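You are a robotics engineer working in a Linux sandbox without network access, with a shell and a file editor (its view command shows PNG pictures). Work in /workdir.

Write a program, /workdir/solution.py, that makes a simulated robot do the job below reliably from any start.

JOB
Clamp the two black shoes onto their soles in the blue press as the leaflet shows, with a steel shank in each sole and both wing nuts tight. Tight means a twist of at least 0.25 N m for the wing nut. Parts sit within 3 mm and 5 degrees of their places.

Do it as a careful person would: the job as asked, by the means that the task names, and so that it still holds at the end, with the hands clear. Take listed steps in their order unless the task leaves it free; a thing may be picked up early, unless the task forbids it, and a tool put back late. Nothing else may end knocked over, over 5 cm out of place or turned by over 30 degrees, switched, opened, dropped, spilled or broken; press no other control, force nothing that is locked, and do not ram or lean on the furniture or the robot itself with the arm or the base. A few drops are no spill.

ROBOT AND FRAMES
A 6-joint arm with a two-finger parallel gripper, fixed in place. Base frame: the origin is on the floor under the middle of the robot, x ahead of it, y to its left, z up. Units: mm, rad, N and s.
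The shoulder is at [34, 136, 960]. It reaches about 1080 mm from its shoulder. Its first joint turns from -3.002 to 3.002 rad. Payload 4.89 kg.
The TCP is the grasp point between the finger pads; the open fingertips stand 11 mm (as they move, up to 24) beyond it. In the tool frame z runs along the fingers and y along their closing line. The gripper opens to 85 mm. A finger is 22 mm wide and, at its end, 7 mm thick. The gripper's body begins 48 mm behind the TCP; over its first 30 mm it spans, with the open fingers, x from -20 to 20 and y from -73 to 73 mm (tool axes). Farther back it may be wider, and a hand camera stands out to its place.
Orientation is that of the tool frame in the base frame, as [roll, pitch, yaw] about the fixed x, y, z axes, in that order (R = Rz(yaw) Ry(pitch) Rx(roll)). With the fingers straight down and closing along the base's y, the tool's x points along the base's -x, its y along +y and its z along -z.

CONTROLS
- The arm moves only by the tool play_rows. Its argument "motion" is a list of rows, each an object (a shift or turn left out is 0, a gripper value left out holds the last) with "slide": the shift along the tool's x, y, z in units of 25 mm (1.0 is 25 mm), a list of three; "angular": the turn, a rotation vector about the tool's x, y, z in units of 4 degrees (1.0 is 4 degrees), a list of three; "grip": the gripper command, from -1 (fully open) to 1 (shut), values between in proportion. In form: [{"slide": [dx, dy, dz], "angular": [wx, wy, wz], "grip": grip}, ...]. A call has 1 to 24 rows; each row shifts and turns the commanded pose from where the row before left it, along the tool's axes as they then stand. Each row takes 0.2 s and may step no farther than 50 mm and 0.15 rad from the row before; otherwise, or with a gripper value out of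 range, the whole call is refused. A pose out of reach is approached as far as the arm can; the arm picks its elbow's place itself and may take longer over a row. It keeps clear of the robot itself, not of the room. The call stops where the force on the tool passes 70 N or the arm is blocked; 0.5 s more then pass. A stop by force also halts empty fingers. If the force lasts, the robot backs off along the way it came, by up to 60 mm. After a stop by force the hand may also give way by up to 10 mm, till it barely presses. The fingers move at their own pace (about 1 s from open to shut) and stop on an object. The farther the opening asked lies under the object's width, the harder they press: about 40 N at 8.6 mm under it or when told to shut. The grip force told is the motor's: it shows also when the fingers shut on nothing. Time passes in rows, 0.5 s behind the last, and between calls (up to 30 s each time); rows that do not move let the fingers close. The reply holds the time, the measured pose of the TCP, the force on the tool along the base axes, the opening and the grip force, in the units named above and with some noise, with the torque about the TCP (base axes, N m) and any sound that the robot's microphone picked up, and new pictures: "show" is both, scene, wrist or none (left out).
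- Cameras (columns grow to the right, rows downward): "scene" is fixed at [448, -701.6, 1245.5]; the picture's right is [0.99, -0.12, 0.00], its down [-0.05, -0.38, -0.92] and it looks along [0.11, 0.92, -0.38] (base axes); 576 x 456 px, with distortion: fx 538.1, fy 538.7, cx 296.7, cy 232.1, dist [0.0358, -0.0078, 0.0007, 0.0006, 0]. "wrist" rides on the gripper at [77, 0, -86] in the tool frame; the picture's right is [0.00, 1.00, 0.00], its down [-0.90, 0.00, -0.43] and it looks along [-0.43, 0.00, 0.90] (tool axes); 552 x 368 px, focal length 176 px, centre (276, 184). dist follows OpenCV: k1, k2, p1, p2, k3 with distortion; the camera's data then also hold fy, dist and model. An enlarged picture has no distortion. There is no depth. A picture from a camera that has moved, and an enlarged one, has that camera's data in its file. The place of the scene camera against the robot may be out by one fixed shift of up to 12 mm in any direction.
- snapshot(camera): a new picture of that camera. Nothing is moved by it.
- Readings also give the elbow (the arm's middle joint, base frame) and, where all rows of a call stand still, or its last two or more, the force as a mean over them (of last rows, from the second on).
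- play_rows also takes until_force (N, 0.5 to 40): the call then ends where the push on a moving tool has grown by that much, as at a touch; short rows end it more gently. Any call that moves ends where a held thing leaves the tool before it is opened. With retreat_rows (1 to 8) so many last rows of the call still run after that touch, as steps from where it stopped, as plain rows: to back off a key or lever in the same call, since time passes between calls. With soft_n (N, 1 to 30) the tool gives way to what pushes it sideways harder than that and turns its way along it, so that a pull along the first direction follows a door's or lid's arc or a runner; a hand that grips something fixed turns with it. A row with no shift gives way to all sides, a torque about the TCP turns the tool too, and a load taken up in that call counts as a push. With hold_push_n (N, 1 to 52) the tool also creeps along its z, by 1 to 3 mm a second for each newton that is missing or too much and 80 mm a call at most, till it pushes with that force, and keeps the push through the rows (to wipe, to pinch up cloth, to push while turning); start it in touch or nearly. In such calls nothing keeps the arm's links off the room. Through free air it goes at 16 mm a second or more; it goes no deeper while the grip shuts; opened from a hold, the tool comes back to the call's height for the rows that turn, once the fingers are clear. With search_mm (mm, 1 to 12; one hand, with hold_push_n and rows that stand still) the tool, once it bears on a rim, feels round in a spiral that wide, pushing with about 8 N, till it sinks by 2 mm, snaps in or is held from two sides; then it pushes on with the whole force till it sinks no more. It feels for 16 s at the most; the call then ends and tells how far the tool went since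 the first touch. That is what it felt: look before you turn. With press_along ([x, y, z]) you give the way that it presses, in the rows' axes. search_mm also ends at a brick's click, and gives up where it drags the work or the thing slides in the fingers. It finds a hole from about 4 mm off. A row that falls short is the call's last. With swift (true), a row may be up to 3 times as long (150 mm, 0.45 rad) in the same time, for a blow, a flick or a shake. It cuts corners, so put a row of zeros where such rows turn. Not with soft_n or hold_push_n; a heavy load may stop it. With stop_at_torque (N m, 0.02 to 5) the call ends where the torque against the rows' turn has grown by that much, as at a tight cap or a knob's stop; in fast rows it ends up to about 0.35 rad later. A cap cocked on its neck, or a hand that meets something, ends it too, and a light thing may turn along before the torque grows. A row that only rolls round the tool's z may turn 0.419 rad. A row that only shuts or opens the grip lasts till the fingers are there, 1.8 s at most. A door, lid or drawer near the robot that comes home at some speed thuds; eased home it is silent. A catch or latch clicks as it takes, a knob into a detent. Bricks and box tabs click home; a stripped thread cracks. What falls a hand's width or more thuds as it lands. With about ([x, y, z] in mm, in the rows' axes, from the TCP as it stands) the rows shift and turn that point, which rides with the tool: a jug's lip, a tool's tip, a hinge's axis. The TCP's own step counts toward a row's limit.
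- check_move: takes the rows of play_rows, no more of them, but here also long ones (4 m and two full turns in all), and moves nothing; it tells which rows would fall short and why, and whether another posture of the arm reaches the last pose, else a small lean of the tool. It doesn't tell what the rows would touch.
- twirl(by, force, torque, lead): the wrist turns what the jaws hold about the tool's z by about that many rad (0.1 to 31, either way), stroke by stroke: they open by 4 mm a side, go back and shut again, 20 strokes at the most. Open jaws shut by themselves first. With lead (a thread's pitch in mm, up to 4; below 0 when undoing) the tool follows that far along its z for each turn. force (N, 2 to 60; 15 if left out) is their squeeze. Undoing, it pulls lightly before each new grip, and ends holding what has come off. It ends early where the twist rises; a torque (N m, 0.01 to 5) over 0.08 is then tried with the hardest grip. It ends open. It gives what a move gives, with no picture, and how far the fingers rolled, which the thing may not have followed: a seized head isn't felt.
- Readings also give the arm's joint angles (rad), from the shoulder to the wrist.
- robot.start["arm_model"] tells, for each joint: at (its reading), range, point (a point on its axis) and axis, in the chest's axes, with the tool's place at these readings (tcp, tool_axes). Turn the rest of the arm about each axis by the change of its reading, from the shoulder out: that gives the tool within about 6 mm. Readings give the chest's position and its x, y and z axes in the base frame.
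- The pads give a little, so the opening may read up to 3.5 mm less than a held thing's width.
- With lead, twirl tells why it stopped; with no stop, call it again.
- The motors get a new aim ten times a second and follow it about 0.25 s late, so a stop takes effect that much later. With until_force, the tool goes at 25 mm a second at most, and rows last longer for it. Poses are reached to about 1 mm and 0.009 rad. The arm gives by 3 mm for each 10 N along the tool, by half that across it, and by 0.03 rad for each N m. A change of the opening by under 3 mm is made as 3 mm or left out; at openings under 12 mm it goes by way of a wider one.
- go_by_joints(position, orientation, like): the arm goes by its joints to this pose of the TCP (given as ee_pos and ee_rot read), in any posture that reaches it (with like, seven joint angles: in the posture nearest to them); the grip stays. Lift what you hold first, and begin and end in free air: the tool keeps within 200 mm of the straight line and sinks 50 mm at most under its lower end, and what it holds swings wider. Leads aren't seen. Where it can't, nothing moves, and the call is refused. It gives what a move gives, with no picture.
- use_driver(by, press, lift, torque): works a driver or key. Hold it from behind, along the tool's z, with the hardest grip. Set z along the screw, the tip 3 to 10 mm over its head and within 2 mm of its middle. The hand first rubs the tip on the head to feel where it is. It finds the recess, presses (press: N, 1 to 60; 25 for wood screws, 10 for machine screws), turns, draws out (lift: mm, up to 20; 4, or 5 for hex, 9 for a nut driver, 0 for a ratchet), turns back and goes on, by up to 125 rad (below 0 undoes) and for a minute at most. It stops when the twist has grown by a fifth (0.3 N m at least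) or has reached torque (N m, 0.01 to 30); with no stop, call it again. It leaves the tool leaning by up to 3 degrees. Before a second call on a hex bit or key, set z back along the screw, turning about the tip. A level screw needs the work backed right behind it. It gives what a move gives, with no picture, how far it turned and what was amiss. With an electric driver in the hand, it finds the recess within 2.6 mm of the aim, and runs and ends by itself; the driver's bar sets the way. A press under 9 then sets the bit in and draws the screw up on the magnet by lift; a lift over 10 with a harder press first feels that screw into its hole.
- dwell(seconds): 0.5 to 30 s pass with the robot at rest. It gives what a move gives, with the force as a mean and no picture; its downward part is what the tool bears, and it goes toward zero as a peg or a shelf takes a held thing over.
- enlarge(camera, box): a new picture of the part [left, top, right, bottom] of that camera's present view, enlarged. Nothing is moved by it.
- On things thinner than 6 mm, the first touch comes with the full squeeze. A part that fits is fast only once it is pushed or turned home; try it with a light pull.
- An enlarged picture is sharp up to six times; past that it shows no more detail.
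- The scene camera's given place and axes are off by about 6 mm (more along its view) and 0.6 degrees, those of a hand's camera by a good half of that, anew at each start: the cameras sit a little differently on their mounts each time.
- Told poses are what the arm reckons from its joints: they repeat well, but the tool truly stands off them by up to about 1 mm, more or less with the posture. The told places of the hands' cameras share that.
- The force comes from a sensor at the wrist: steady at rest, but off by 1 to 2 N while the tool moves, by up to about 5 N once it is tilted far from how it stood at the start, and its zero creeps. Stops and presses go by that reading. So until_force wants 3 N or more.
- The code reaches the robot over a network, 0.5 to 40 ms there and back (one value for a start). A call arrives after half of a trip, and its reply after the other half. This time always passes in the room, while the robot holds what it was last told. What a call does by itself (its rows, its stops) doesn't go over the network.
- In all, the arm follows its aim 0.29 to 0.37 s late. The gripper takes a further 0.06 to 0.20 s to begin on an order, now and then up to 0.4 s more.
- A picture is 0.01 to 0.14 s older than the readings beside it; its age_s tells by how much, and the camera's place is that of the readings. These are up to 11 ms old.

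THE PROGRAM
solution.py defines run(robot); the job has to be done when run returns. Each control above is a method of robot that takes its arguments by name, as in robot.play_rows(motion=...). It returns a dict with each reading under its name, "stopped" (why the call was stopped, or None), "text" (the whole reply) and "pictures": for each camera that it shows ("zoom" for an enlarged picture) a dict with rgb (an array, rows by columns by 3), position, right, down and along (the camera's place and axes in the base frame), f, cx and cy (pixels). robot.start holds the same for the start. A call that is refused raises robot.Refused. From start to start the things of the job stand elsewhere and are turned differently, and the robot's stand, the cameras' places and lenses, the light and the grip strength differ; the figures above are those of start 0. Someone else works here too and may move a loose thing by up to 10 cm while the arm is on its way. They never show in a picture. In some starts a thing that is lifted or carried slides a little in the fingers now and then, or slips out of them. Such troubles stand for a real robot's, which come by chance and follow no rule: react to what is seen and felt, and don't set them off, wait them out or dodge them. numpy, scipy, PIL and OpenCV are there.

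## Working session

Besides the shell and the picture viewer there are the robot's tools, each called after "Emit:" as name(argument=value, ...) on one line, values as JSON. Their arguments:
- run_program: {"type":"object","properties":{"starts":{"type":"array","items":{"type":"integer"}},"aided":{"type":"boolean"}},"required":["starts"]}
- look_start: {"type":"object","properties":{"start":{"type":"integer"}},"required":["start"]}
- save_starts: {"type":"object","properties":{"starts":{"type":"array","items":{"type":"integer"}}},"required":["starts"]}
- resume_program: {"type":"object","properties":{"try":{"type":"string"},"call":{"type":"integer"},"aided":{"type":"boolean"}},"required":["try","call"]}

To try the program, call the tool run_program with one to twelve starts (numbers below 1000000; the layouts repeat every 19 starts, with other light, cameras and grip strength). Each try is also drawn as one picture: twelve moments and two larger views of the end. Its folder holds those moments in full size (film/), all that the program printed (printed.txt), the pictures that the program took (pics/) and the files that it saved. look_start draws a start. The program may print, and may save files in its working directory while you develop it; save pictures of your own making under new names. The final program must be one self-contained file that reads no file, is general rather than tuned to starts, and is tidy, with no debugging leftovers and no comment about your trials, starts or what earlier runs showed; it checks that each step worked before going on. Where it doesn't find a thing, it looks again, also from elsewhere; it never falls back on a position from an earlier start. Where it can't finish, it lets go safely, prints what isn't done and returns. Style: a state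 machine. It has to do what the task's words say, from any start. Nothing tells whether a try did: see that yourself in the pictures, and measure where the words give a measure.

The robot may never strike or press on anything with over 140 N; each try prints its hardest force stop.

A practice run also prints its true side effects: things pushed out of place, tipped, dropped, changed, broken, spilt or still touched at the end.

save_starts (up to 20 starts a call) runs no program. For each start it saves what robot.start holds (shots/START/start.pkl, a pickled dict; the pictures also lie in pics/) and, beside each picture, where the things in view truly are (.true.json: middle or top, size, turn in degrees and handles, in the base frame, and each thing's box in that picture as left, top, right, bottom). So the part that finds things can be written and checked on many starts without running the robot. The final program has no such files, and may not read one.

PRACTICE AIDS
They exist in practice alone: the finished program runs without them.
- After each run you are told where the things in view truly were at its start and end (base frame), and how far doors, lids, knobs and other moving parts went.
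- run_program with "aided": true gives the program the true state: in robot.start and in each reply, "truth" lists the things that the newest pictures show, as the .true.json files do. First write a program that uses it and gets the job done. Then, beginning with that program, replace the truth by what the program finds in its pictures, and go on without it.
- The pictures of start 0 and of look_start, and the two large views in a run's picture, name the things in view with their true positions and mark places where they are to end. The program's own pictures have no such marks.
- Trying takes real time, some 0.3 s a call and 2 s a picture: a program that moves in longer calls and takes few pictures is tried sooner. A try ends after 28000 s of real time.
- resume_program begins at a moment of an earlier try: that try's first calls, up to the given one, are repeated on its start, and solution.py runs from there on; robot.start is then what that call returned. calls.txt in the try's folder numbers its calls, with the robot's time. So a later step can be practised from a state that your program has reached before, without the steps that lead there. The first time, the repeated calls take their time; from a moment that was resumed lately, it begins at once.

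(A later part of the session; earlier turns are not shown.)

```bash
cd /workdir && cat src/f_bench.py src/g_plan.py
```

```text
# ---------------------------------------------------------------- what lies on the bench

# The scores from which a thing counts as found: in a survey, where it is expected, and by a glint alone.
SEEN, SEEN_AGAIN, SEEN_BY_GLINT = 0.5, 0.38, 0.62


def best_fit(fits):
    return max(fits, key=lambda fit: fit[1], default=(None, 0.0))


def tumbled(core, step):
    """Ways to turn a bar end for end, and to roll it in such steps about the x axis through the core."""
    return [shift(*core) @ turn(EZ, yaw) @ turn(EX, roll) @ shift(*-core)
            for yaw in (0, 180) for roll in range(0, 360, step)][1:]


def grounded(shape, pose):
    """The pose raised or lowered until the shape touches the bench top."""
    return shift(z=-apply(pose, shape.points)[:, 2].min()) @ pose


class Kind:
    """A kind of loose thing, the postures in which it lies ready, the rolls and leans with which it may land,
    and the perches on which it may get caught. Upright on the bench top, it stands at the slope.

    It looks the same after a turn by period about its z, and much the same after the flips or, if it has fallen,
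    the tumbles; cell is the size of its details, and wobble how many degrees it may lean out of a posture.
    In a close search, other things' edges score less than sure for it."""

    def __init__(self, name, shape, postures=(np.eye(4),), period=360, cell=4.0, wobble=1.0, side=0,
                 flips=(), tumbles=(), rolls=(0,), slope=0.0, leans=(), perches=(), sure=0.44):
        self.name, self.shape, self.side, self.sure = name, shape, side, sure
        self.flips, self.tumbles = flips, tumbles or flips
        self.postures, self.perches, self.period, self.cell, self.wobble = postures, perches, period, cell, wobble
        self.landings = [grounded(shape, turn(EX, roll) if roll else turn(EY, slope)) for roll in rolls]
        self.leanings = [grounded(shape, turn(EY, lean)) for lean in leans]

    def mirrors(self, pose):
        """Whether the thing is a slanting washer, which shows the colours around it instead of its own."""
        return self is WASHER and abs(pose[2, 2]) < 0.95

    def fit(self, pose, views, others, reach, wobble=0.3):
        """The pose refined in the nearest views, and a score for its edges and colours."""
        shape, trust = self.shape, 1.0
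        views = [view for view in views if view.shows(apply(pose, shape.skin)).mean() > 0.3]
        if self.mirrors(pose):
            views = [view for view in views if abs(unit(view.eye - pose[:3, 3]) @ pose[:3, 2]) > 0.35
                     and view.shows(apply(pose, shape.skin), others).mean() > 0.7]
            shape, trust = shape.colourless, 0.75 if len(views) > 1 else 0.62
        views = sorted(views, key=lambda view: np.linalg.norm(view.eye - pose[:3, 3]))[:3]
        yaw = np.degrees(reach / shape.ball[1]) if self.period or tilt_of(pose) > 20 else 0
        pose, score = align(shape, pose, views, spread_of(reach, reach, wobble, yaw), reach, others)
        sunk = -apply(pose, shape.points)[:, 2].min()
        if sunk > 1.5:
            pose, raised = align(shape, shift(z=sunk) @ pose, views, spread_of(reach, 0, 0, yaw), reach, others)
            score = max(raised, score - 0.01 * sunk)
        matches = [view.colour_match(shape, pose, others) for view in views]
        in_sight = max(map(len, matches), default=0) / len(shape.skin)
        if in_sight == 0:
            return pose, 0.0
        trust *= min(1.0, 0.4 + 1.2 * in_sight) * min(1.0, 0.55 + 0.5 * np.concatenate(matches).mean())
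        return pose, score * trust

    def settle(self, pose, views, others):
        """Refines a pose that is nearly right; it stays level unless it is seen to lean."""
        leaning, leaning_score = self.fit(pose, views, others, 2, max(1.5, self.wobble / 2))
        up = leaning[:3, :3] @ self.resting(leaning, self.postures)[2, :3]
        if up[2] > np.cos(np.radians(1 + self.wobble)):
            level, score = self.fit(nudged(leaning, np.r_[0, 0, 0, np.cross(up, EZ)]), views, others, 1.5, 0)
            if score > leaning_score - 0.03:
                return level, score
        return leaning, leaning_score

    def polish(self, pose, views, others, flips=(), wobble=0.0):
        """The best fit from several places and leans around a pose."""
        wobble, length = max(wobble, self.wobble), self.shape.ball[1]
        starts = [shift(z=z) @ pose for z in (0, -5, 5)] + [pose @ shift(x) for x in (-10, 10) if length > 30]
        pose, score = best_fit(self.fit(start, views, others, 4) for start in starts)
        pose, score = best_fit([(pose, score), *(self.fit(pose @ flip, views, others, 4) for flip in flips)])
        leans = [0 * EX, *(sign * pose[:3, axis] for sign in (1, -1) for axis in range(3) if abs(pose[2, axis]) < 0.7)]
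        leaning, leaning_score = best_fit(
            self.fit(nudged(pose, np.r_[0, 0, 0, np.radians(1.3 * wobble) * lean]), views, others, 3, wobble)
            for lean in (leans if wobble > 3 else leans[:1]))
        return (leaning, leaning_score) if leaning_score > score + 0.012 else (pose, score)

    def search(self, views, others, fallen=False, guesses=()):
        """The likeliest pose anywhere in the views, and its score."""
        def promise(hit):
            matches = np.concatenate([view.colour_match(self.shape, hit[1]) for view in views])
            return hit[0] * (0.8 if self.mirrors(hit[1]) else 0.4 + 0.6 * matches.sum() / max(len(matches), 1))

        def taken(pose):
            skin = apply(pose, self.shape.skin)
            depths = {ROOM: 1, **{kind.shape: 5 for kind in ON_BENCH if kind.name == self.name}}
            return any(np.mean(shape.distance(apply(inv(at), skin)) < depths.get(shape, -4)) > 0.25
                       for shape, at in others)

        def possible(pose):
            bearers = [other for other in others if other[0] is not ROOM]
            borne = apply(pose, self.shape.points)[:, 2].min() < 25 or clearance([(self.shape, pose)], bearers, 9) < 9
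            return borne and not taken(pose) and (self is not SHANK or abs(pose[2, 2]) > 0.6)

        tried, most = [], (100 if self is WASHER else 30) if fallen else 10
        for _, pose in sorted((hit for view in views for hit in view.hits(self, fallen)), key=promise, reverse=True):
            if len(tried) < most and not any(self.offset(pose, other) < 4 for other in tried) and possible(pose):
                tried.append(pose)
        fits = [self.fit(pose, views, others, 6) for pose in [*tried, *guesses, *self.perches * fallen]]
        fits = sorted((fit for fit in fits if possible(fit[0])), key=lambda fit: -fit[1])
        fits = [self.polish(pose, views, others, self.tumbles if fallen else self.flips, 10 * fallen)
                for pose, score in fits[:4 if fallen else 2] if score > 0.25]
        return best_fit(fit for fit in fits if possible(fit[0]))

    def resting(self, pose, postures=()):
        """Of these postures and those in which the thing lies on the bench top, the nearest to the pose."""
        return max([*postures, *self.landings], key=lambda posture: pose[2, :3] @ posture[2, :3])

    def twins(self, pose):
        """The poses in which the thing looks the same as in this one."""
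        return [pose @ turn(EZ, yaw) for yaw in range(0, 360, self.period or 30)]

    def offset(self, a, b):
        return np.linalg.norm(apply(a, self.shape.skin) - apply(b, self.shape.skin), axis=1).mean()


BEAM = Kind("beam", beam_shape(), [shift(z=9)], 180, rolls=(0, 90),
            tumbles=[turn(EX, roll) for roll in range(30, 180, 30)])
SHOES = {side: Kind("shoe", shoe_shape(side), side=side, rolls=(0, 118, -110)) for side in (1, -1)}
SOLES = {side: Kind("sole", sole_shape(side), side=side) for side in (1, -1)}
BOARD = Kind("board", board_shape(), flips=[turn(EZ, 180)])
REST = Kind("rest", rest_shape(), cell=2.5, flips=[turn(EZ, 180), flat(12, 0, 0, 180)])
SHANK = Kind("shank", shank_shape(), [shift(z=2), shift(z=18)], 180, 2.5, leans=(-18, 18), sure=0.78)
WASHER = Kind("washer", washer_shape(), [shift(z=2), shift(z=18)], 0, 2.0, 3.0, leans=(-30, 30, -55, 55), sure=0.5,
              perches=[flat(STUD_X, side * STUD_Y, STUD_TOP - 3, yaw) @ shift(3) @ turn(EY, lean)
                       for side, yaw, lean in itertools.product((1, -1), range(0, 360, 30), (40, 70))])
NUT = Kind("wing nut", nut_shape(), [shift(z=2)], 180, 1.5, 6.0, rolls=(0, 90, -90, 127, -127))
SADDLE = Kind("saddle", saddle_shape(),
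              [shift(z=13) @ turn(EX, 90), shift(z=13) @ turn(EX, -90), shift(z=37),
               shift(z=18) @ turn(EY, -10.7), shift(z=31) @ turn(EX, 180)],
              360, 2.5, 6.0, rolls=(0, 90, -90, 180), slope=-10.7, sure=0.58,
              flips=tumbled(SADDLE_BAR, 180), tumbles=tumbled(SADDLE_BAR, 30))
STEEL = (SHANK, WASHER)
ON_BENCH = [BEAM, *SHOES.values(), *SOLES.values(), BOARD, BOARD, SHANK, SHANK, WASHER, WASHER,
            NUT, NUT, SADDLE, SADDLE, REST, REST]


def find_standing_washer(views, others):
    """A level pose whose x and z span a washer that stands on its edge, and a score.

    The faces of such a washer mirror the ground, so it shows only by its bright rim."""
    rim = apply(UPRIGHT, np.c_[circle(14)[2:10], np.zeros(8)])

    def shine(pose, hiders=()):
        points, contrasts = apply(pose, rim), []
        for view in views:
            on, *beside = (sample(view.levels, view.project(points + y * pose[:3, 1])) for y in (0, -4.5, 4.5))
            contrasts.extend((on - np.maximum(*beside)).min(axis=1)[view.shows(points, hiders)])
        return np.clip(np.divide(contrasts, 0.4), 0, 1).sum() / max(len(contrasts), 2.5 * len(rim))

    spots = [spot - 12 * EZ for view in views for z in (24, 32, 41) for spot in view.on_level(view.glints(), z)]
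    spots = [spot for spot in spots if spot[0] > BENCH_FRONT + 12
             and all(shape.distance(apply(inv(at), [spot]))[0] > 7 for shape, at in others)]
    poses = [max((flat(*spot, yaw) for yaw in range(0, 180, 10)), key=shine) for spot in spots]
    return best_fit((pose, shine(pose, others)) for pose in poses)


# ---------------------------------------------------------------- planning

STAND_OFF = 70.0
# Grasps that cost this much serve only to bring a thing to where it can be taken better.
MAKESHIFT = 100.0
# Places along a left sole or shoe with nearly parallel sides: x, the middle's y, and the sides' yaw.
WAIST = ((-15, 3.7, 0.5), (-22, 3.4, 2.0), (-34, 2.8, 3.0), (-48, 1.4, 4.0), (-64, 0.1, 1.5), (-78, 0, 0))


class Grasp:
    """A tool pose in a thing's frame, at which the fingers end at the given tip.

    Beside a thin thing the fingers go deeper by dig, or until they touch what it lies on."""

    def __init__(self, cost, width, spare, tip, yaw=0.0, pitch=0.0, posture=np.eye(4), dig=0.0):
        self.cost, self.width, self.opening, self.dig = cost + abs(pitch) / 8, width, round(width + 2 * spare), dig
        corner = shift(z=11 * abs(np.sin(np.radians(pitch))))
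        self.pose = inv(posture) @ corner @ hand(*tip, yaw, pitch) @ shift(z=-fingertip(width))

    def clears(self, shape):
        """Whether the open fingers come down without brushing the thing itself."""
        fingers = [(fingers_shape(self.opening), self.pose @ shift(z=-back)) for back in (0, 8, 20)]
        return clearance(fingers, [(shape, np.eye(4))], 3) > 2.5


@functools.cache
def grasps_for(kind):
    """The ways to take a thing of that kind, the best first."""
    side, ends, on_side, grasps = kind.side, (0, 180), (turn(EX, 90), turn(EX, -90)), []
    if kind.name == "sole":
        for (x, y, skew), yaw, pitch in itertools.product(WAIST[2:], ends, (0, 12, 24, -18)):
            cost = MAKESHIFT * (yaw > 0) - x / 4
            grasps.append(Grasp(cost, SOLE_WAIST, 5.5, (x, side * y, 2.0), yaw + side * skew, pitch))
    elif kind.name == "shoe":
        for (x, y, skew), yaw, pitch in itertools.product(WAIST[:2], ends, (0, 14, 28, -14, -28)):
            cost = MAKESHIFT * (yaw > 0) + abs(x + 15) + max(pitch, 0)
            grasps.append(Grasp(cost, 53, 7, (x, side * min(y, 2.6), 13), yaw + side * skew, pitch))
        for posture, yaw, pitch in itertools.product(on_side, ends, (0, 14, -14)):
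            tip = apply(posture, [-21, side * 2.6, LAST_HOLE[2] / 2]) - 14 * EZ
            grasps.append(Grasp(MAKESHIFT + 20, LAST_HOLE[2], 5, tip, yaw, pitch, posture))
    elif kind is SHANK:
        for x, yaw, spare in itertools.product((-25, -29, -19, -14, -10), ends, (6, 3, 1)):
            cost = abs(x + 25) / 10 + 10 * (6 - spare)
            grasps.append(Grasp(cost, 12.6, spare, (x, 0, 1), posture=turn(EZ, yaw), dig=2.7))
    elif kind is BEAM:
        for x, yaw, pitch in itertools.product((-5, -18, -30), ends, (0, 15)):
            grasps.append(Grasp(-x / 5, 28, 6, (x, 0, -6), 0, pitch, turn(EZ, yaw)))
            grasps.append(Grasp(-x / 5, 18, 6, (x, 0, -6), 0, pitch, turn(EZ, yaw) @ turn(EX, 90)))
    elif kind is WASHER:
        for posture in (turn(EZ, yaw) for yaw in range(0, 360, 15)):
            grasps.append(Grasp(0, 27, 6, (0, 0, -5), posture=posture, dig=1))
            # Off a flat ground, only the fingers' low corners get hold of it.
            for pitch in (8, -8, 18, -18, 30, 40, -40, -50):
                x, steep = np.sign(pitch) * (11 * np.cos(np.radians(pitch)) - 1.6), abs(pitch) > 8
                cost = 7 + steep * (MAKESHIFT + 8)
                grasps.append(Grasp(cost, 27, 6 - 2 * steep, (x, 0, 1), 0, pitch, posture, dig=3.5))
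            grasps += [Grasp(MAKESHIFT, 27, 4, (0, 0, -4), posture=turn(EY, lean) @ posture)
                       for lean in (-70, -35, 35, 70)]
    elif kind is NUT:
        for yaw, pitch, side in itertools.product(ends, (0, 14, -14, 26, -26), (1, -1)):
            for spare in (6, 3):
                cost = MAKESHIFT * (pitch != 0) + 6 - spare
                grasps.append(Grasp(cost, HUB_WIDTH, spare, (0, 0, 1), yaw + side * HUB_FLAT, pitch))
            grasps.append(Grasp(MAKESHIFT + 10, 4.2, 6, (12 * side, 0, 12), yaw, pitch))
            grasps.append(Grasp(MAKESHIFT + 15, WING_SPAN, 4, (0, 0, 7), yaw + 90, pitch))
        for landing, yaw, pitch in itertools.product(kind.landings[1:], (90, -90), (0, 20, -20, 42, -42, -52)):
            low_corner = np.sign(yaw * pitch) * min(abs(pitch) / 5, 11 * np.cos(np.radians(pitch)))
            tip = apply(landing, WING_TIP_Z * EZ) * EY + [0, low_corner, 1.5]
            grasps.append(Grasp(MAKESHIFT + 20, WING_SPAN, 4, tip, yaw, pitch, landing, dig=1))
    elif kind is SADDLE:
        for x, yaw, pitch in itertools.product((14, 26, 2, 40, -15, 55, -45), ends, (0, 15, -15, 30, -30, 40, -40)):
            cost = ((x - 14) / 6) ** 2 + MAKESHIFT * (abs(x - 14) > 30)
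            grasps.append(Grasp(cost, 23.8, 6, (x, 0, SADDLE_BAR_Z + 1), yaw, pitch))
            for posture in on_side:
                grasps.append(Grasp(cost, 15.8, 6, apply(posture, SADDLE_BAR + x * EX) - 7 * EZ, yaw, pitch, posture))
        by_the_leg = itertools.product(on_side, (90, -90), range(-49, 50, 7), (0, 6, 12, 18), (7, 3))
        for posture, yaw, pitch, down, deep in by_the_leg:
            tip = apply(posture, SADDLE_LEG - down * EZ) - deep * EZ
            cost = MAKESHIFT + 10 + down / 2 - deep + 2 * max(0, abs(pitch) - 28)
            grasps.append(Grasp(cost, 16.1, 4.5, tip, yaw, pitch, posture))
        # Beside a wall the hand has to lean about the bar, which then turns between the closing fingers.
        aslant = itertools.product((0, 90, -90), (12, -12, 25, -25), (14, -15, 40, -45), ends, (0, 20, -20, 36, -36))
        for lying, roll, x, yaw, pitch in aslant:
            posture, (width, deep) = turn(EX, lying + roll), (18, 2) if lying else (25, 9)
            tip = apply(posture, SADDLE_BAR + x * EX) - deep * EZ
            grasps.append(Grasp(2 * MAKESHIFT + abs(roll) + abs(x - 14) / 2, width, 6, tip, yaw, pitch, posture))
        grasps = [grasp for grasp in grasps if grasp.clears(kind.shape)]
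    return sorted(grasps, key=lambda grasp: grasp.cost)


def grasps_across(kind, pose):
    """Last-resort grasps from above, for a thing that has fallen into any odd posture.

    A washer has none, and none closes along a nut's axis, which would wedge a finger between its wings."""
    shape, long = kind.shape, kind.shape.ball[1] > 30
    places, yaws = ((0, 14, -14, 28, -28, 50, -50), (0, 180)) if long else ((0,), range(0, 360, 30))
    for x, yaw in itertools.product(places, yaws):
        posture = inv(flat(*apply(pose, shape.ball[0])[:2], 0, yaw_of(pose) + yaw)) @ pose
        if kind is WASHER or kind is NUT and abs(posture[1, 2]) > 0.6:
            continue
        points = apply(posture, shape.points)
        section = points[np.abs(points[:, 0] - x) < 11]
        if abs(x) < points[:, 0].max() - 5 and len(section) and np.ptp(section[:, 1]) < 77:
            low, high = section.min(axis=0), section.max(axis=0)
            for share, pitch in itertools.product((0.95, 0.7), (0, 22, -22)):
                tip = x, (low[1] + high[1]) / 2, high[2] - share * min(high[2] - low[2], 50)
                yield Grasp(2 * MAKESHIFT + abs(x) / 4 - 9 * share, high[1] - low[1], 4, tip, 0, pitch, posture)


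class Thing:
    """A loose thing, with its pose or, while it is lost, the pose near which to look for it."""

    def __init__(self, kind):
        self.kind, self.shape, self.name = kind, kind.shape, kind.name
        self.pose = self.hint = None

    def lose(self, hint):
        self.pose, self.hint = None, hint


class Target:
    """Poses that are equally good to put a thing in, and those that it then comes to rest in.

    From the height entry on, the thing has to go straight down, and at the height drop it is let go.
    The marks are its points that have to be right; a tight fit may have to be felt for. The hand
    may have to come with its heading in a range, or to open wider than the grasp needs. For a
    makeshift target, any grasp will do, and a rough fit."""

    def __init__(self, poses, entry=3.0, drop=0.0, marks=None, tight=False, headings=(-180, 180),
                 opening=0, outcomes=None, makeshift=False):
        self.poses, self.outcomes, self.entry, self.drop = poses, outcomes or poses, entry, drop
        self.marks, self.tight, self.headings, self.opening = marks, tight, headings, opening
        self.makeshift = makeshift

    def admits(self, tool):
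        return tilt_of(tool) > 126 and self.headings[0] <= heading_of(tool) <= self.headings[1]

    def miss(self, thing):
        """The thing's pose as seen from the nearest of the target's poses."""
        return min((inv(pose) @ thing.pose for pose in self.poses), key=lambda miss: abs(yaw_of(miss)))


Errand = collections.namedtuple("Errand", "thing grasp target goal outcome cost")


class Planner:
    """Knows where things are, and finds grasps and ways that keep clear of them."""

    def __init__(self, arm):
        self.arm = arm
        self.things = [Thing(kind) for kind in ON_BENCH]
        self.failures = collections.Counter()

    def obstacles(self, *but):
        return [(PRESS, np.eye(4)), (ROOM, np.eye(4)),
                *((thing.shape, thing.pose) for thing in self.things if thing.pose is not None and thing not in but)]

    def hand_cost(self, tool, grasp, obstacles, opening=0):
        """How awkward it is to bring the hand to this pose and work the fingers there."""
        lean = 180 - tilt_of(tool)
        shut, opened = fingers_shape(round(grasp.width)), fingers_shape(opening or grasp.opening)
        lowest = apply(tool, shut.points)[:, 2].min()
        if lean > 54 or lowest < -2 or apply(tool, PALM.points)[:, 2].min() < 8:
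            return np.inf
        dug = tool @ shift(z=grasp.dig)
        if grasp.dig and clearance([(shut, dug)], obstacles, 1) < 0.5 < clearance([(opened, dug)], obstacles, 4) - 2.5:
            return np.inf
        reach, backed = self.arm.reach(tool), self.arm.reach(tool @ shift(z=-STAND_OFF))
        if reach is None or backed is None:
            return np.inf
        pinch = 3 - min(lowest + 2, clearance([(shut, tool), (opened, tool)], obstacles, 3))
        room = min(6 - pinch, clearance(reach[1] + backed[1], obstacles, 18) / 3)
        for back in (4, 25, 50):
            if room > 1:
                room = clearance([(opened, tool @ shift(z=-back))], obstacles, room)
        if room <= 1:
            return np.inf
        grazing = 1 - clearance([(shut, shift(z=z) @ tool) for z in (14, 27, 40)], obstacles, 1)
        if grazing >= 3:
            return np.inf
        return (6 - room) ** 2 + grasp.dig * pinch ** 2 + 6 * grazing ** 2 + lean / 15 + abs(reach[0]) / 2

    def crowds_arm(self, tool):
        """Whether the hand's body or the wrist would touch something at this pose."""
        reach = self.arm.reach(tool)
        return reach is not None and clearance(reach[1], self.obstacles(), 2) < 2

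    def errand(self, thing, target, without=None, start=None):
        """The least awkward errand that brings the thing to the target, or None."""
        obstacles, least, best = self.obstacles(thing, without), np.inf, None
        start = thing.pose if start is None else start
        for grasp in itertools.chain(grasps_for(thing.kind), grasps_across(thing.kind, start)):
            if grasp.cost >= least or grasp.cost >= MAKESHIFT and not target.makeshift:
                break
            goals = [pair for pair in zip(target.poses, target.outcomes) if target.admits(pair[0] @ grasp.pose)]
            if not goals:
                continue
            taking = grasp.cost + 8 * self.failures[grasp] + self.hand_cost(start @ grasp.pose, grasp, obstacles)
            for goal, outcome in goals:
                carrying = taking + apart(start, goal)[0] / 150
                if carrying < least:
                    tool = shift(z=target.drop) @ goal @ grasp.pose
                    cost = carrying + self.hand_cost(tool, grasp, obstacles, target.opening)
                    if cost < least:
                        least, best = cost, Errand(thing, grasp, target, goal, outcome, cost)
        return best

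    def free_spots(self, thing, posture, obstacles):
        """Places on the bench top, near the thing and with room all round for it in that posture."""
        spots, distinct = [], []
        for x, y, yaw in itertools.product(range(-100, 121, 20), range(-500, 501, 20), range(0, 360, 90)):
            spot = flat(x, y, 0, yaw)
            if apply(spot @ posture, thing.shape.points)[:, 0].min() > BENCH_FRONT + 30:
                room = clearance([(thing.shape, spot @ posture)], obstacles, 30)
                if room > 6:
                    room = clearance([(thing.shape, shift(z=40) @ spot @ posture)], obstacles, room)
                beyond_press = y * thing.pose[1, 3] < 0
                spots.append((room - apart(spot, thing.pose)[0] / 25 - 12 * beyond_press, room, spot))
        for _, room, spot in sorted(spots, key=lambda spot: -spot[0]):
            if room > 6 and len(distinct) < 40 and all(sum(apart(spot, other)) > 35 for other in distinct):
                distinct.append(spot)
        return distinct

    def parking(self, thing, leaning=False):
        """A target that takes the thing out of the way. It is let go level, or leaning as it does now."""
        posture = released = thing.kind.resting(thing.pose)
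        if leaning:
            released = grounded(thing.shape, inv(flat(*thing.pose[:3, 3], yaw_of(thing.pose))) @ thing.pose)
        spots = self.free_spots(thing, posture, self.obstacles())[:12]
        return Target([spot @ released for spot in spots], outcomes=[spot @ posture for spot in spots], makeshift=True)

    def stopover(self, thing, onward, aslant, posture):
        """An errand to a place on the bench top from which the thing can well be brought to the onward
        target, or None. The thing is let go aslant and comes to rest in the posture."""
        trips = []
        for spot in self.free_spots(thing, posture, self.obstacles(thing)):
            second = self.errand(thing, onward, start=spot @ posture)
            first = second and self.errand(thing, Target([spot @ aslant], outcomes=[spot @ posture], makeshift=True))
            if first:
                trips.append((first.cost + 2 * second.cost + len(trips), first))
            if len(trips) == 5:
                break
        return min(trips, key=lambda trip: trip[0], default=(0, None))[1]

    def neighbours(self, thing, gap):
        """The loose things within the gap of this one, the nearest first."""
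        gaps = [(clearance([(thing.shape, thing.pose)], [(other.shape, other.pose)], gap), other)
                for other in self.things if other is not thing and other.pose is not None and grasps_for(other.kind)]
        return [other for distance, other in sorted(gaps, key=lambda pair: pair[0]) if distance < gap]

    def loads_on(self, thing, pose):
        """The loose things that lifting this one from the pose would take along."""
        return [other for other in self.neighbours(thing, np.inf)
                if any(clearance([(thing.shape, shift(z=z) @ pose)], [(other.shape, other.pose)], 1) < -1.5
                       for z in range(6, 40, 4))]

    def way(self, goal, cargo, obstacles):
        """Poses that lead low and clear to the goal with the cargo, as shapes in the tool frame."""
        def room(pose, enough):
            return clearance([(PALM, pose), *((shape, pose @ at) for shape, at in cargo)], obstacles, enough)

        start = self.arm.aim
        tall_things_about = any(thing.pose is None or thing.name == "shoe" and thing.pose[2, 3] < PLATE_TOP
                                for thing in self.things if thing.name in ("shoe", "saddle", "rest"))
        floor = 80 if tall_things_about or len(cargo) == 1 else 35
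        reach, gaps = self.arm.reach(goal), [(end, room(end, 19)) for end in (start, goal)]
        if reach is None or gaps[1][1] < -3:
            raise Retry("the hand cannot stand where it should")
        winding = np.degrees(reach[0] - self.arm.angles[-1])
        inward = [shift(*np.clip(end[:2, 3], [-60, -400], [20, 400]) - end[:2, 3]) @ end for end in (start, goal)]
        halfway = np.maximum((inward[0] + inward[1])[:3, 3] / 2, [-60, -400, 120])
        middle = hand(*halfway, heading_of(start) - winding / 2)
        routes = [[goal], [*inward, goal]] if abs(winding) < 150 else [[middle, goal]]
        routes.append([inward[0], middle, inward[1], goal])
        for margin, route in itertools.product((18, 8, 3), routes):
            poses, lifts = [start, *subdivide(start, route, 12, 0.1)], []
            for pose in poses:
                needed = min(margin, *(gap - 1 + sum(apart(pose, end)) / 6 for end, gap in gaps))
                lowest = min(apply(pose @ at, shape.points)[:, 2].min() for shape, at in cargo)
                heights = np.arange(max(0, floor - lowest), 300, 8)
                lifts.append(next((z for z in heights if room(shift(z=z) @ pose, needed) >= needed), np.inf))
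            if max(lifts) < np.inf:
                stations = arched(poses, lifts)
                if self.followable(stations, obstacles):
                    return corners_of(stations)
        raise Retry("no clear way")

    def followable(self, stations, obstacles):
        """Whether the arm can follow the stations, once it is away from where it stands."""
        last, away = self.arm.angles[-1], False
        for pose in stations[::-2][::-1]:
            reach = self.arm.reach(pose)
            if reach and abs(reach[0] - last) < 1.5 and clearance(reach[1][1:], obstacles, 1) >= 1:
                last, away = reach[0], True
            elif away or np.linalg.norm((pose - stations[0])[:2, 3]) > 50:
                return False
        return away

    def within_reach(self, pose):
        """The pose, drawn toward the robot as far as is needed to reach it."""
        inward = 15 * unit(inv(self.arm.frame)[:2, 3] - pose[:2, 3])
        poses = (shift(*steps * inward) @ pose for steps in range(20))
        return next((nearer for nearer in poses if self.arm.reach(shift(z=15) @ nearer)), pose)


def arched(poses, lifts):
    """A way from the first pose to the last that rises and sinks once, and lifts each pose enough."""
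    heights = np.array([pose[2, 3] for pose in poses])
    needed = heights + np.max([lifts, lifts[1:] + [0], [0] + lifts[:-1]], axis=0)
    index = np.arange(len(poses))
    ramps = np.max(needed - 14 * np.abs(index[:, None] - index), axis=1)
    arch = np.minimum(np.maximum.accumulate(ramps), np.maximum.accumulate(ramps[::-1])[::-1])
    return poses[:1] + [shift(z=z) @ pose for z, pose in zip(arch - heights, poses)] + poses[-1:]


def corners_of(poses):
    steps = np.array([difference(a, b) for a, b in zip(poses, poses[1:])])
    bends = np.abs(np.diff(steps, axis=0)).max(axis=1) > 0.005
    return [*itertools.compress(poses[1:], bends), poses[-1]]
```

```bash
cd /workdir && cat src/h_worker.py
```

```text
# ---------------------------------------------------------------- handling

CLEAR_OF_WINGS = 58
# The twist in N m that is aimed at, and the least that is taken for tight.
TIGHT_TORQUE, LEAST_TORQUE = 0.5, 0.35


class Worker:
    """Looks at things, takes them, sets them down and turns the wing nuts."""

    def __init__(self, robot):
        self.robot, self.arm = robot, Arm(robot)
        self.planner = Planner(self.arm)
        self.things = self.planner.things
        self.lens = robot.start["pictures"]["wrist"]
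        self.home = self.arm.pose
        self.mount = inv(self.home) @ told_pose(self.lens)
        self.white, self.toppled = (0.0, 0.0), []
        self.held = self.in_hand = self.grasp = self.taken_at = self.taken_width = None

    # ---- looking

    def picture(self, box):
        self.arm.rest()
        return self.robot.enlarge(camera="wrist", box=[int(edge) for edge in box])["pictures"]["zoom"]

    def look(self, box):
        picture = self.picture(box)
        fingers = fingers_shape(round(max(0, self.arm.opening - 3 * bool(self.held))))
        return View(picture, self.arm.pose @ self.mount, self.white, [(fingers, self.arm.pose)])

    def look_at(self, shape, pose, margin=15.0):
        """A view that frames the shape at that pose."""
        size = np.array(self.lens["rgb"].shape[1::-1])
        points = apply(inv(self.arm.pose @ self.mount) @ pose, shape.points)
        scale = self.lens["f"] / np.maximum(points[:, 2:], 20)
        low = np.clip(((points[:, :2] - margin) * scale).min(axis=0) + size / 2, 0, size)
        high = np.clip(((points[:, :2] + margin) * scale).max(axis=0) + size / 2, 0, size)
        extent = size * max(0.25, *((high - low) / size))
        corner = np.clip((low + high - extent) / 2, 0, size - extent)
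        return self.look([*corner, *(corner + extent)])

    def find_bench(self):
        """Finds the press, makes it the origin, and calibrates the hand's camera on it."""
        arm = self.arm
        arm.set_frame(shift(z=BENCH_HEIGHT))
        pictures = [self.robot.snapshot(camera=camera)["pictures"][camera] for camera in ("scene", "wrist")]
        views = [View(picture, inv(arm.frame) @ told_pose(picture)) for picture in pictures]
        press, score = best_fit(find_press(view, (-300, -700), (1100, 1100)) for view in views)
        if score < SEEN_AGAIN:
            raise Retry("the press is not in sight")
        arm.set_frame(arm.frame @ flat(*press[:2, 3], 0, yaw_of(press)))
        self.move(shift(z=max(0, 320 - arm.aim[2, 3])) @ arm.aim, opening=FULL_OPENING)
        pictures, tools = [], []
        for pose in (hand(-10, 0, 300), hand(-10, 0, 300, -90), hand(-10, 0, 300, 90), hand(0, 0, 200)):
            self.move(hand(-10, 0, 300), pose)
            pictures.append(self.picture([110, 30, 442, 251]))
            tools.append(arm.pose)
        press, score = find_press(View(pictures[0], tools[0] @ self.mount), (-200, -200), (200, 200))
        if score < SEEN_AGAIN:
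            raise Retry("the press is not where it seemed to be")
        mount, press, score = calibrate(pictures, tools, self.mount, press)
        if score < SEEN_AGAIN:
            raise Retry("the pictures of the press do not agree")
        self.mount = mount
        view = View(pictures[0], inv(press) @ tools[0] @ self.mount)
        footprints = [[[x, y, PAD_TOP] for y in (SOLE_Y, -SOLE_Y)] for x in np.linspace(-90, 30, 20)]
        self.white = np.median(tint_of(sample(view.levels, view.project(footprints))), axis=(0, 1))
        arm.set_frame(arm.frame @ press)

    def step_aside(self, count):
        """Moves the hand to another place beside the one it started at, to look from there."""
        self.arm.set_frame(np.eye(4))
        self.move(turn(EZ, 8 * (count % 3 + 1) * (-1) ** count) @ self.home)

    def look_from(self, station):
        self.travel(self.planner.within_reach(station), FULL_OPENING)
        return self.look([96, 0, 456, 240])

    def survey(self, things, line, fallen):
        """Looks for the things all along the bench. Doubtful finds are noted for a closer look."""
        views = [self.look_from(hand(line, y, 275)) for y in range(-450, 451, 150)]
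        for thing in things:
            others = self.planner.obstacles(thing)
            under_saddles = [flat(*at[:2, 3], 0, yaw_of(at)) for shape, at in others if shape is SADDLE.shape]
            thing.pose, score = thing.kind.search(views, others, fallen, under_saddles if thing.kind is REST else ())
            if score < max(SEEN, thing.kind.sure) or fallen:
                thing.lose(thing.pose)
            if thing.kind is WASHER and fallen:
                self.topple(thing, views)

    def look_for(self, thing):
        """Looks for a lost thing near its hint, first widely and then closely."""
        hint, thing.hint, others = thing.hint, None, self.planner.obstacles(thing)
        x, y = np.clip(hint[:2, 3], [-40, -400], [70, 390])
        wide = [self.look_from(hand(x + ahead, y + aside, 260)) for ahead, aside in ((-20, -70), (-20, 70), (70, 0))]
        below = [shift(z=-fall) @ hint for fall in np.arange(0, hint[2, 3] + 10, 10)]
        pose, score = thing.kind.search(wide, others, True, below)
        if pose is not None:
            x, y = np.clip(pose[:2, 3] + [30, 0], [-60, -410], [130, 400])
            close = []
            for aside in (60, -60):
                self.travel(self.planner.within_reach(hand(x, y + aside, 200)))
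                close.append(self.look_at(thing.shape, pose, 30))
            pose, score = thing.kind.search(close, others, True, [pose])
        thing.pose = pose if score > thing.kind.sure else None
        if thing.kind is WASHER and thing.pose is None:
            self.topple(thing, wide)

    def topple(self, washer, views):
        """If the lost washer stands on its edge, pushes it over and notes where to look for it."""
        obstacles = self.planner.obstacles()
        standing, score = find_standing_washer(views, obstacles)
        if score < SEEN_BY_GLINT or sum(apart(standing, earlier)[0] < 15 for earlier in self.toppled) > 1:
            return
        strokes = [[Grasp(0, 0, 0, (0, y, 3), yaw, pitch) for y in (20 * side, -4 * side)]
                   for side, yaw, pitch in itertools.product((1, -1), range(0, 360, 45), (0, 20, -20, 40, -40))]
        costs = [sum(self.planner.hand_cost(standing @ end.pose, end, obstacles) for end in stroke)
                 for stroke in strokes]
        if min(costs) < np.inf:
            start, end = (standing @ end.pose for end in strokes[np.argmin(costs)])
            self.toppled.append(standing)
            washer.lose(standing)
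            self.travel(start @ shift(z=-STAND_OFF), 0)
            self.arm.move(start, end, step=5, until_force=5)
            self.move(self.arm.aim @ shift(z=-STAND_OFF), step=10)

    def measure(self, thing, views, rough=False):
        others, pose = self.planner.obstacles(thing), thing.pose
        if rough and thing.kind is NUT and tilt_of(pose) < 45:
            pose, _ = best_fit(NUT.fit(pose @ turn(EZ, yaw), views, others, 3) for yaw in range(-84, 90, 12))
        if rough:
            pose, _ = thing.kind.polish(pose, views, others)
        pose, score = thing.kind.settle(pose, views, others)
        if score < SEEN_AGAIN:
            thing.lose(thing.pose)
            raise Retry(f"the {thing.name} is not where it should be")
        thing.pose = pose

    def has_slid(self, just_taken=False):
        """Measures how the held thing sits in the fingers, and tells whether that has changed."""
        self.check_hold()
        thing = self.held
        view = self.look_at(thing.shape, self.arm.pose @ self.in_hand)
        self.check_hold()
        tool, others = self.arm.pose, self.planner.obstacles(thing)
        shape = thing.shape.narrowed(self.arm.opening / SOLE_WAIST) if thing.name == "sole" else thing.shape
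        shape = shape.colourless if thing.kind in STEEL else shape
        before, pads = tool @ self.in_hand, tool @ shift(z=fingertip(self.arm.opening) - 6)

        def swung(pitches):
            return best_fit(align(shape, pads @ turn(EY, pitch) @ inv(pads) @ before, [view],
                                  np.r_[3, 0.7, 3, np.radians([0.3, 5, 1])], 5, others, pads) for pitch in pitches)

        same, same_score = align(shape, before, [view], np.r_[0, 0.7, 0, np.radians([0, 0, 1])], 1.5, others, pads)
        slid, slid_score = swung((0, 5, -5))
        if slid_score < SEEN:
            slid, slid_score = swung(range(-60, 61, 5))
        marks = view.edges_of(shape, same, others)[0][:, 0]
        rays = [apply(pose, marks) - view.eye for pose in (same, slid)]
        seen_shift = np.linalg.norm(np.cross(unit(rays[0]), rays[1]), axis=1).max(initial=0)
        changed = seen_shift > 0.7 and slid_score > same_score + 0.08 + 0.004 * seen_shift
        if changed or just_taken:
            self.in_hand = inv(tool) @ (slid if changed else same)
        return changed

    def check_hold(self):
        arm, thing = self.arm, self.held
        if thing is None or arm.opening > 2.5 and abs(arm.opening - self.taken_width) < 6:
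            return
        if arm.opening <= 2.5 or thing.kind is WASHER:
            self.held = None
            thing.lose(arm.pose @ self.in_hand)
            raise Dropped(f"the {thing.name} has slipped out of the fingers")
        self.taken_width = arm.opening
        self.in_hand = inv(arm.pose) @ shift(z=-25) @ arm.pose @ self.in_hand
        raise Retry(f"the {thing.name} has nearly slipped out of the fingers")

    # ---- moving

    def travel(self, goal, opening=None, **options):
        """Goes to the goal by a clear way. The fingers narrow before it and widen after it."""
        arm = self.arm
        if opening is not None and opening < arm.opening - 3:
            arm.grip(opening)
        cargo = [(fingers_shape(round(arm.opening)), np.eye(4))]
        if self.held:
            cargo.append((self.held.shape, self.in_hand))
        way = self.planner.way(goal, cargo, self.planner.obstacles(self.held))
        self.move(*way, step=25 if self.held else 45, **options)
        if opening is not None and opening > arm.opening + 3:
            arm.grip(opening)

    def move(self, *poses, **options):
        stopped = self.arm.move(*poses, **options)
        if stopped:
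            self.arm.rest()
            self.check_hold()
            raise Retry(f"the arm stopped: {stopped}")

    def hover(self, goal, points):
        """Comes down to the goal until the points, in the tool frame, truly stand over their places."""
        for allowed in np.linspace(0.2, 0.5, 8) * (1 + np.ptp(points, axis=0).max() / 400):
            self.move(nudged(goal, np.r_[1, 1, 4, [0.012] * 3]), goal, goal)
            if np.linalg.norm((apply(self.arm.pose, points) - apply(goal, points))[:, :2], axis=1).max() < allowed:
                break

    def look_aside(self, thing):
        """A view of the thing from its side, which shows its height and how it leans."""
        across = 130 * unit(np.cross(thing.pose[:3, 0], EZ) if thing.shape.ball[1] > 30 else EY)
        x, y, z = min(thing.pose[:3, 3] + [across, -across], key=lambda spot: np.hypot(spot[0] + 99, spot[1]))
        station = hand(*np.clip([x + 40, y], [-100, -470], [100, 460]), max(z + 80, 130 if abs(y) > 230 else 185))
        self.travel(self.planner.within_reach(station), FULL_OPENING)
        return self.look_at(thing.shape, thing.pose, 25)

    def inspect(self, thing):
        """Measures a thing from above and from its side."""
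        x, y, z = thing.pose[:3, 3]
        if np.linalg.norm(apply(inv(self.arm.aim), [x, y, z]) - 90 * EZ) > 95:
            station = hand(min(x, 120), np.clip(y, -470, 460), max(z + 80, 185))
            self.travel(self.planner.within_reach(station), FULL_OPENING)
        self.measure(thing, [self.look_at(thing.shape, thing.pose), self.look_aside(thing)], rough=True)

    def tell_ends(self, saddle):
        """Finds which end of an upright saddle has the leg, which does not show from above."""
        views, others = [self.look_aside(saddle)], self.planner.obstacles(saddle)
        seen, _ = SADDLE.polish(saddle.pose, views, others, [turn(EZ, 180)])
        if seen[:3, 0] @ saddle.pose[:3, 0] < 0:
            saddle.pose = saddle.pose @ turn(EZ, 180)

    def take(self, thing, grasp):
        arm, planned = self.arm, thing.pose
        if thing.kind is SADDLE and tilt_of(planned) < 45 and planned[2, 3] < REST_TOP:
            self.tell_ends(thing)
        above = planned @ grasp.pose @ shift(z=-STAND_OFF)
        cramped = clearance([(fingers_shape(FULL_OPENING), above)], self.planner.obstacles(), 6) < 6
        self.travel(above, grasp.opening if cramped else FULL_OPENING)
        views = [self.look_at(thing.shape, planned)]
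        self.measure(thing, views, rough=True)
        if thing.kind.offset(planned, thing.pose) > 5 or self.planner.crowds_arm(thing.pose @ grasp.pose):
            raise Retry(f"the {thing.name} lies otherwise than expected")
        arm.grip(grasp.opening)
        self.move(thing.pose @ grasp.pose @ shift(z=-25), step=5, until_force=10)
        views.append(self.look_at(thing.shape, thing.pose))
        self.measure(thing, views)
        goal = thing.pose @ grasp.pose
        if self.planner.crowds_arm(goal):
            raise Retry(f"the arm has no room at the {thing.name}")
        arm.move(goal @ shift(z=-22), goal @ shift(z=grasp.dig), step=3, until_force=6)
        if (inv(goal) @ arm.pose)[2, 3] < -2.5:
            thing.lose(thing.pose)
            raise Retry(f"something is in the way to the {thing.name}")
        views.append(self.look_at(thing.shape, thing.pose))
        self.measure(thing, views)
        arm.grip(0)
        if not 0.75 * grasp.width - 1 < arm.opening < grasp.width + 5:
            arm.grip(grasp.opening)
            raise Retry(f"the fingers missed the {thing.name}")
        self.held, self.grasp, self.taken_at, self.taken_width = thing, grasp, arm.pose, arm.opening
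        self.in_hand = inv(arm.pose) @ thing.pose
        self.in_hand = shift(y=-(self.in_hand @ grasp.pose @ shift(z=fingertip(grasp.width)))[1, 3]) @ self.in_hand
        self.move(shift(z=30) @ arm.aim, step=8)
        self.has_slid(just_taken=True)

    def set_down(self, target, goal):
        """Carries the held thing to the goal and lowers it home."""
        arm, thing = self.arm, self.held
        marks = thing.shape.bounds if target.marks is None else target.marks

        def tool_at(height):
            tool = shift(z=height) @ goal @ inv(self.in_hand)
            if apart(tool, goal @ self.grasp.pose)[1] > 15:
                raise Retry(f"the {thing.name} has swung round in the fingers")
            return tool

        def height():
            return np.mean(apply(arm.pose @ self.in_hand, marks) - apply(goal, marks), axis=0)[2] - target.drop

        self.travel(tool_at(target.entry + 30))
        self.has_slid()
        for _ in range(5):
            self.move(tool_at(target.entry + 25), tool_at(target.entry + 7), step=5, until_force=10)
            self.hover(tool_at(target.entry + 3), apply(self.in_hand, marks))
            if self.has_slid():
                continue
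            arm.move(shift(z=(target.drop or -3) - target.entry - 3) @ arm.aim, step=2, until_force=7)
            if height() > 2.5 and target.tight:
                arm.move(shift(z=-height() - 1) @ arm.aim, step=1, until_force=8)
            if height() > 2.5 and target.tight:
                arm.play([{}] * 4, arm.aim, hold_push_n=8, search_mm=4, press_along=(-arm.aim[2, :3]).tolist())
            if abs(arm.opening - self.taken_width) > 6:
                thing.lose(goal)
                self.let_go()
                raise Dropped(f"the {thing.name} has left the fingers at its place")
            if height() < (2.5 if target.tight else 7):
                return
            self.move(shift(z=target.entry + 5 - height()) @ arm.aim, step=5)
        raise Retry(f"the {thing.name} does not go home")

    def lay_down(self, tool, **options):
        """Carries the held thing, however it may hang, to above that tool pose and lowers it until it touches."""
        hangs = max(0, -apply(tool @ self.in_hand, self.held.shape.points)[:, 2].min())
        self.travel(shift(z=25 + hangs) @ tool, **options)
        self.arm.move(shift(z=-1) @ tool, step=3, until_force=7)
        self.check_hold()

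    def nudge(self, shank, home):
        """Wipes a shank's raised end off the edge of the recess with the shut fingers."""
        arm, end = self.arm, np.copysign(shank.shape.bounds[1, 0] + 11, shank.pose[2, 0])
        height = PAD_TOP + SOLE_FLOOR + fingertip(0)
        start = hand(*apply(shank.pose, [1.1 * end, 0, 0])[:2], height)
        self.travel(shift(z=20) @ start, 0)
        arm.move(shift(z=-2) @ start, step=2, until_force=4)
        arm.move(shift(*apply(home, [0.98 * end, 0, 0])[:2] - start[:2, 3]) @ arm.aim, step=1, until_force=8)
        self.move(shift(z=STAND_OFF) @ arm.aim, step=20)

    def free_hand(self):
        """Puts back or lets go what the hand holds, and draws the hand clear."""
        arm = self.arm
        arm.rest()
        self.check_hold()
        if self.held:
            self.put_back()
            return
        if arm.reading["finger_force"] > 5 and arm.opening > 2.5:
            arm.grip(arm.opening + 10)
        if clearance([(fingers_shape(round(arm.opening)), arm.aim)], self.planner.obstacles(), 20) < 20:
            arm.move(arm.aim @ shift(z=-30), step=8)
        arm.move(shift(z=max(0, 200 - arm.aim[2, 3])) @ arm.aim, step=20)

    def put_back(self):
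        """Lowers the held thing where it was taken or, failing that, where the hand is, and lets it go."""
        arm, thing = self.arm, self.held
        try:
            self.lay_down(self.taken_at, until_force=15)
        except Dropped:
            raise
        except Retry:
            arm.move(shift(z=25 - arm.aim[2, 3]) @ arm.aim, step=4, until_force=7)
        thing.lose(arm.pose @ inv(self.taken_at) @ thing.pose)
        self.let_go()

    def let_go(self, opening=0):
        """Opens the fingers and draws them back. A sole that clings to one is pressed down and let go anew."""
        arm, thing, tool = self.arm, self.held, self.arm.aim
        opening = max(opening, self.grasp.opening, arm.opening + 5)
        for last_try in (False, False, True):
            for width in np.arange(opening, self.grasp.width + 3, -11)[::-1]:
                arm.grip(width)
            self.held = None
            self.move(tool @ shift(z=-25), step=8)
            self.move(tool @ shift(z=-STAND_OFF), step=20)
            if last_try or thing.name != "sole" or not self.came_along(thing, tool):
                return
            arm.move(tool @ shift(z=5), step=4, until_force=7)
            arm.grip(0)

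    def came_along(self, thing, left_at):
        """Whether the thing shows at one of the fingers rather than where the hand left it."""
        tool, play = self.arm.pose, (self.arm.opening - self.taken_width) / 2
        views, others = [self.look_at(thing.shape, tool @ self.in_hand)], self.planner.obstacles(thing)
        stayed, *came = (thing.kind.polish(carrier @ self.in_hand, views, others, wobble=4)[1]
                         for carrier in (left_at, tool @ shift(y=play), tool @ shift(y=-play)))
        return max(came) > max(stayed, SEEN_AGAIN)

    # ---- wing nuts

    def twist(self, seat, degrees, step, **options):
        """Turns the hand clockwise down the stud's thread. Returns why it stopped early, or None."""
        arm = self.arm
        angles = np.linspace(0, degrees, int(np.ceil(degrees / step)) + 1)[1:25]
        poses = [seat @ flat(0, 0, -THREAD_PITCH * angle / 360, -angle) @ inv(seat) @ arm.aim for angle in angles]
        return arm.play(rows_through(arm.aim, poses), poses[-1], **options)

    def stroke(self, nut, seat, **options):
        """Turns the gripped nut on as far as the wrist goes. Returns whether it met resistance."""
        before = heading_of(self.arm.pose)
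        stopped = self.twist(seat, before + 90, 8, stop_at_torque=0.22, **options)
        turned = (before - heading_of(self.arm.pose) + 45) % 360 - 45
        nut.pose = flat(*seat[:2, 3], nut.pose[2, 3] - THREAD_PITCH * turned / 360, yaw_of(nut.pose) - turned)
        return bool(stopped) and "torque" in stopped

    def start_thread(self, nut, seat):
        """Gives the held nut its first turn on the stud's tip, under a light push."""
        nut.pose, self.held = self.arm.pose @ self.in_hand, None
        self.stroke(nut, seat, hold_push_n=5)

    def grip_nut(self, nut, seat):
        """Takes a nut on its stud by the hub, with the wrist wound back as far as the wings allow."""
        arm, height = self.arm, max(nut.pose[2, 3], seat[2, 3]) + 2.5 + fingertip(HUB_WIDTH)
        tool = hand(*seat[:2, 3], height, 20 + wrap(yaw_of(nut.pose) - HUB_FLAT - 20, 180))
        if apart(arm.aim, tool)[0] > 10:
            self.travel(shift(z=40) @ tool, CLEAR_OF_WINGS)
            self.move(tool, step=5, until_force=8)
        else:
            arm.grip(CLEAR_OF_WINGS)
            middle = (heading_of(arm.aim) + heading_of(tool)) / 2
            self.move(hand(*tool[:3, 3], middle), tool)
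        arm.rest()
        zero = arm.torque[2]
        arm.grip(0)
        if not 16 < arm.opening < 28:
            raise Retry("the fingers missed the wing nut")
        return zero

    def run_down(self, nut, seat):
        """Turns the nut down its stud until it bears."""
        for options in [{"hold_push_n": 5}] + [{}] * 18:
            self.grip_nut(nut, seat)
            if self.stroke(nut, seat, **options):
                break
        self.leave_nut(nut)
        if nut.pose[2, 3] > seat[2, 3] + 3:
            raise Retry("the wing nut stands too high")

    def tighten(self, nut, seat):
        """Turns the nut on in small steps. Returns the steady twist that it bore."""
        arm, borne = self.arm, 0.0
        zero = self.grip_nut(nut, seat)
        for _ in range(50):
            self.twist(seat, 3, 3)
            arm.rest()
            borne = arm.torque[2] - zero
            if borne > TIGHT_TORQUE:
                break
        self.leave_nut(nut)
        return borne

    def leave_nut(self, nut):
        """Lets go of a nut on its stud and sees how it stands."""
        self.arm.grip(CLEAR_OF_WINGS)
        self.move(shift(z=40) @ self.arm.aim, step=15)
        self.measure(nut, [self.look_at(nut.shape, nut.pose)], rough=True)
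```

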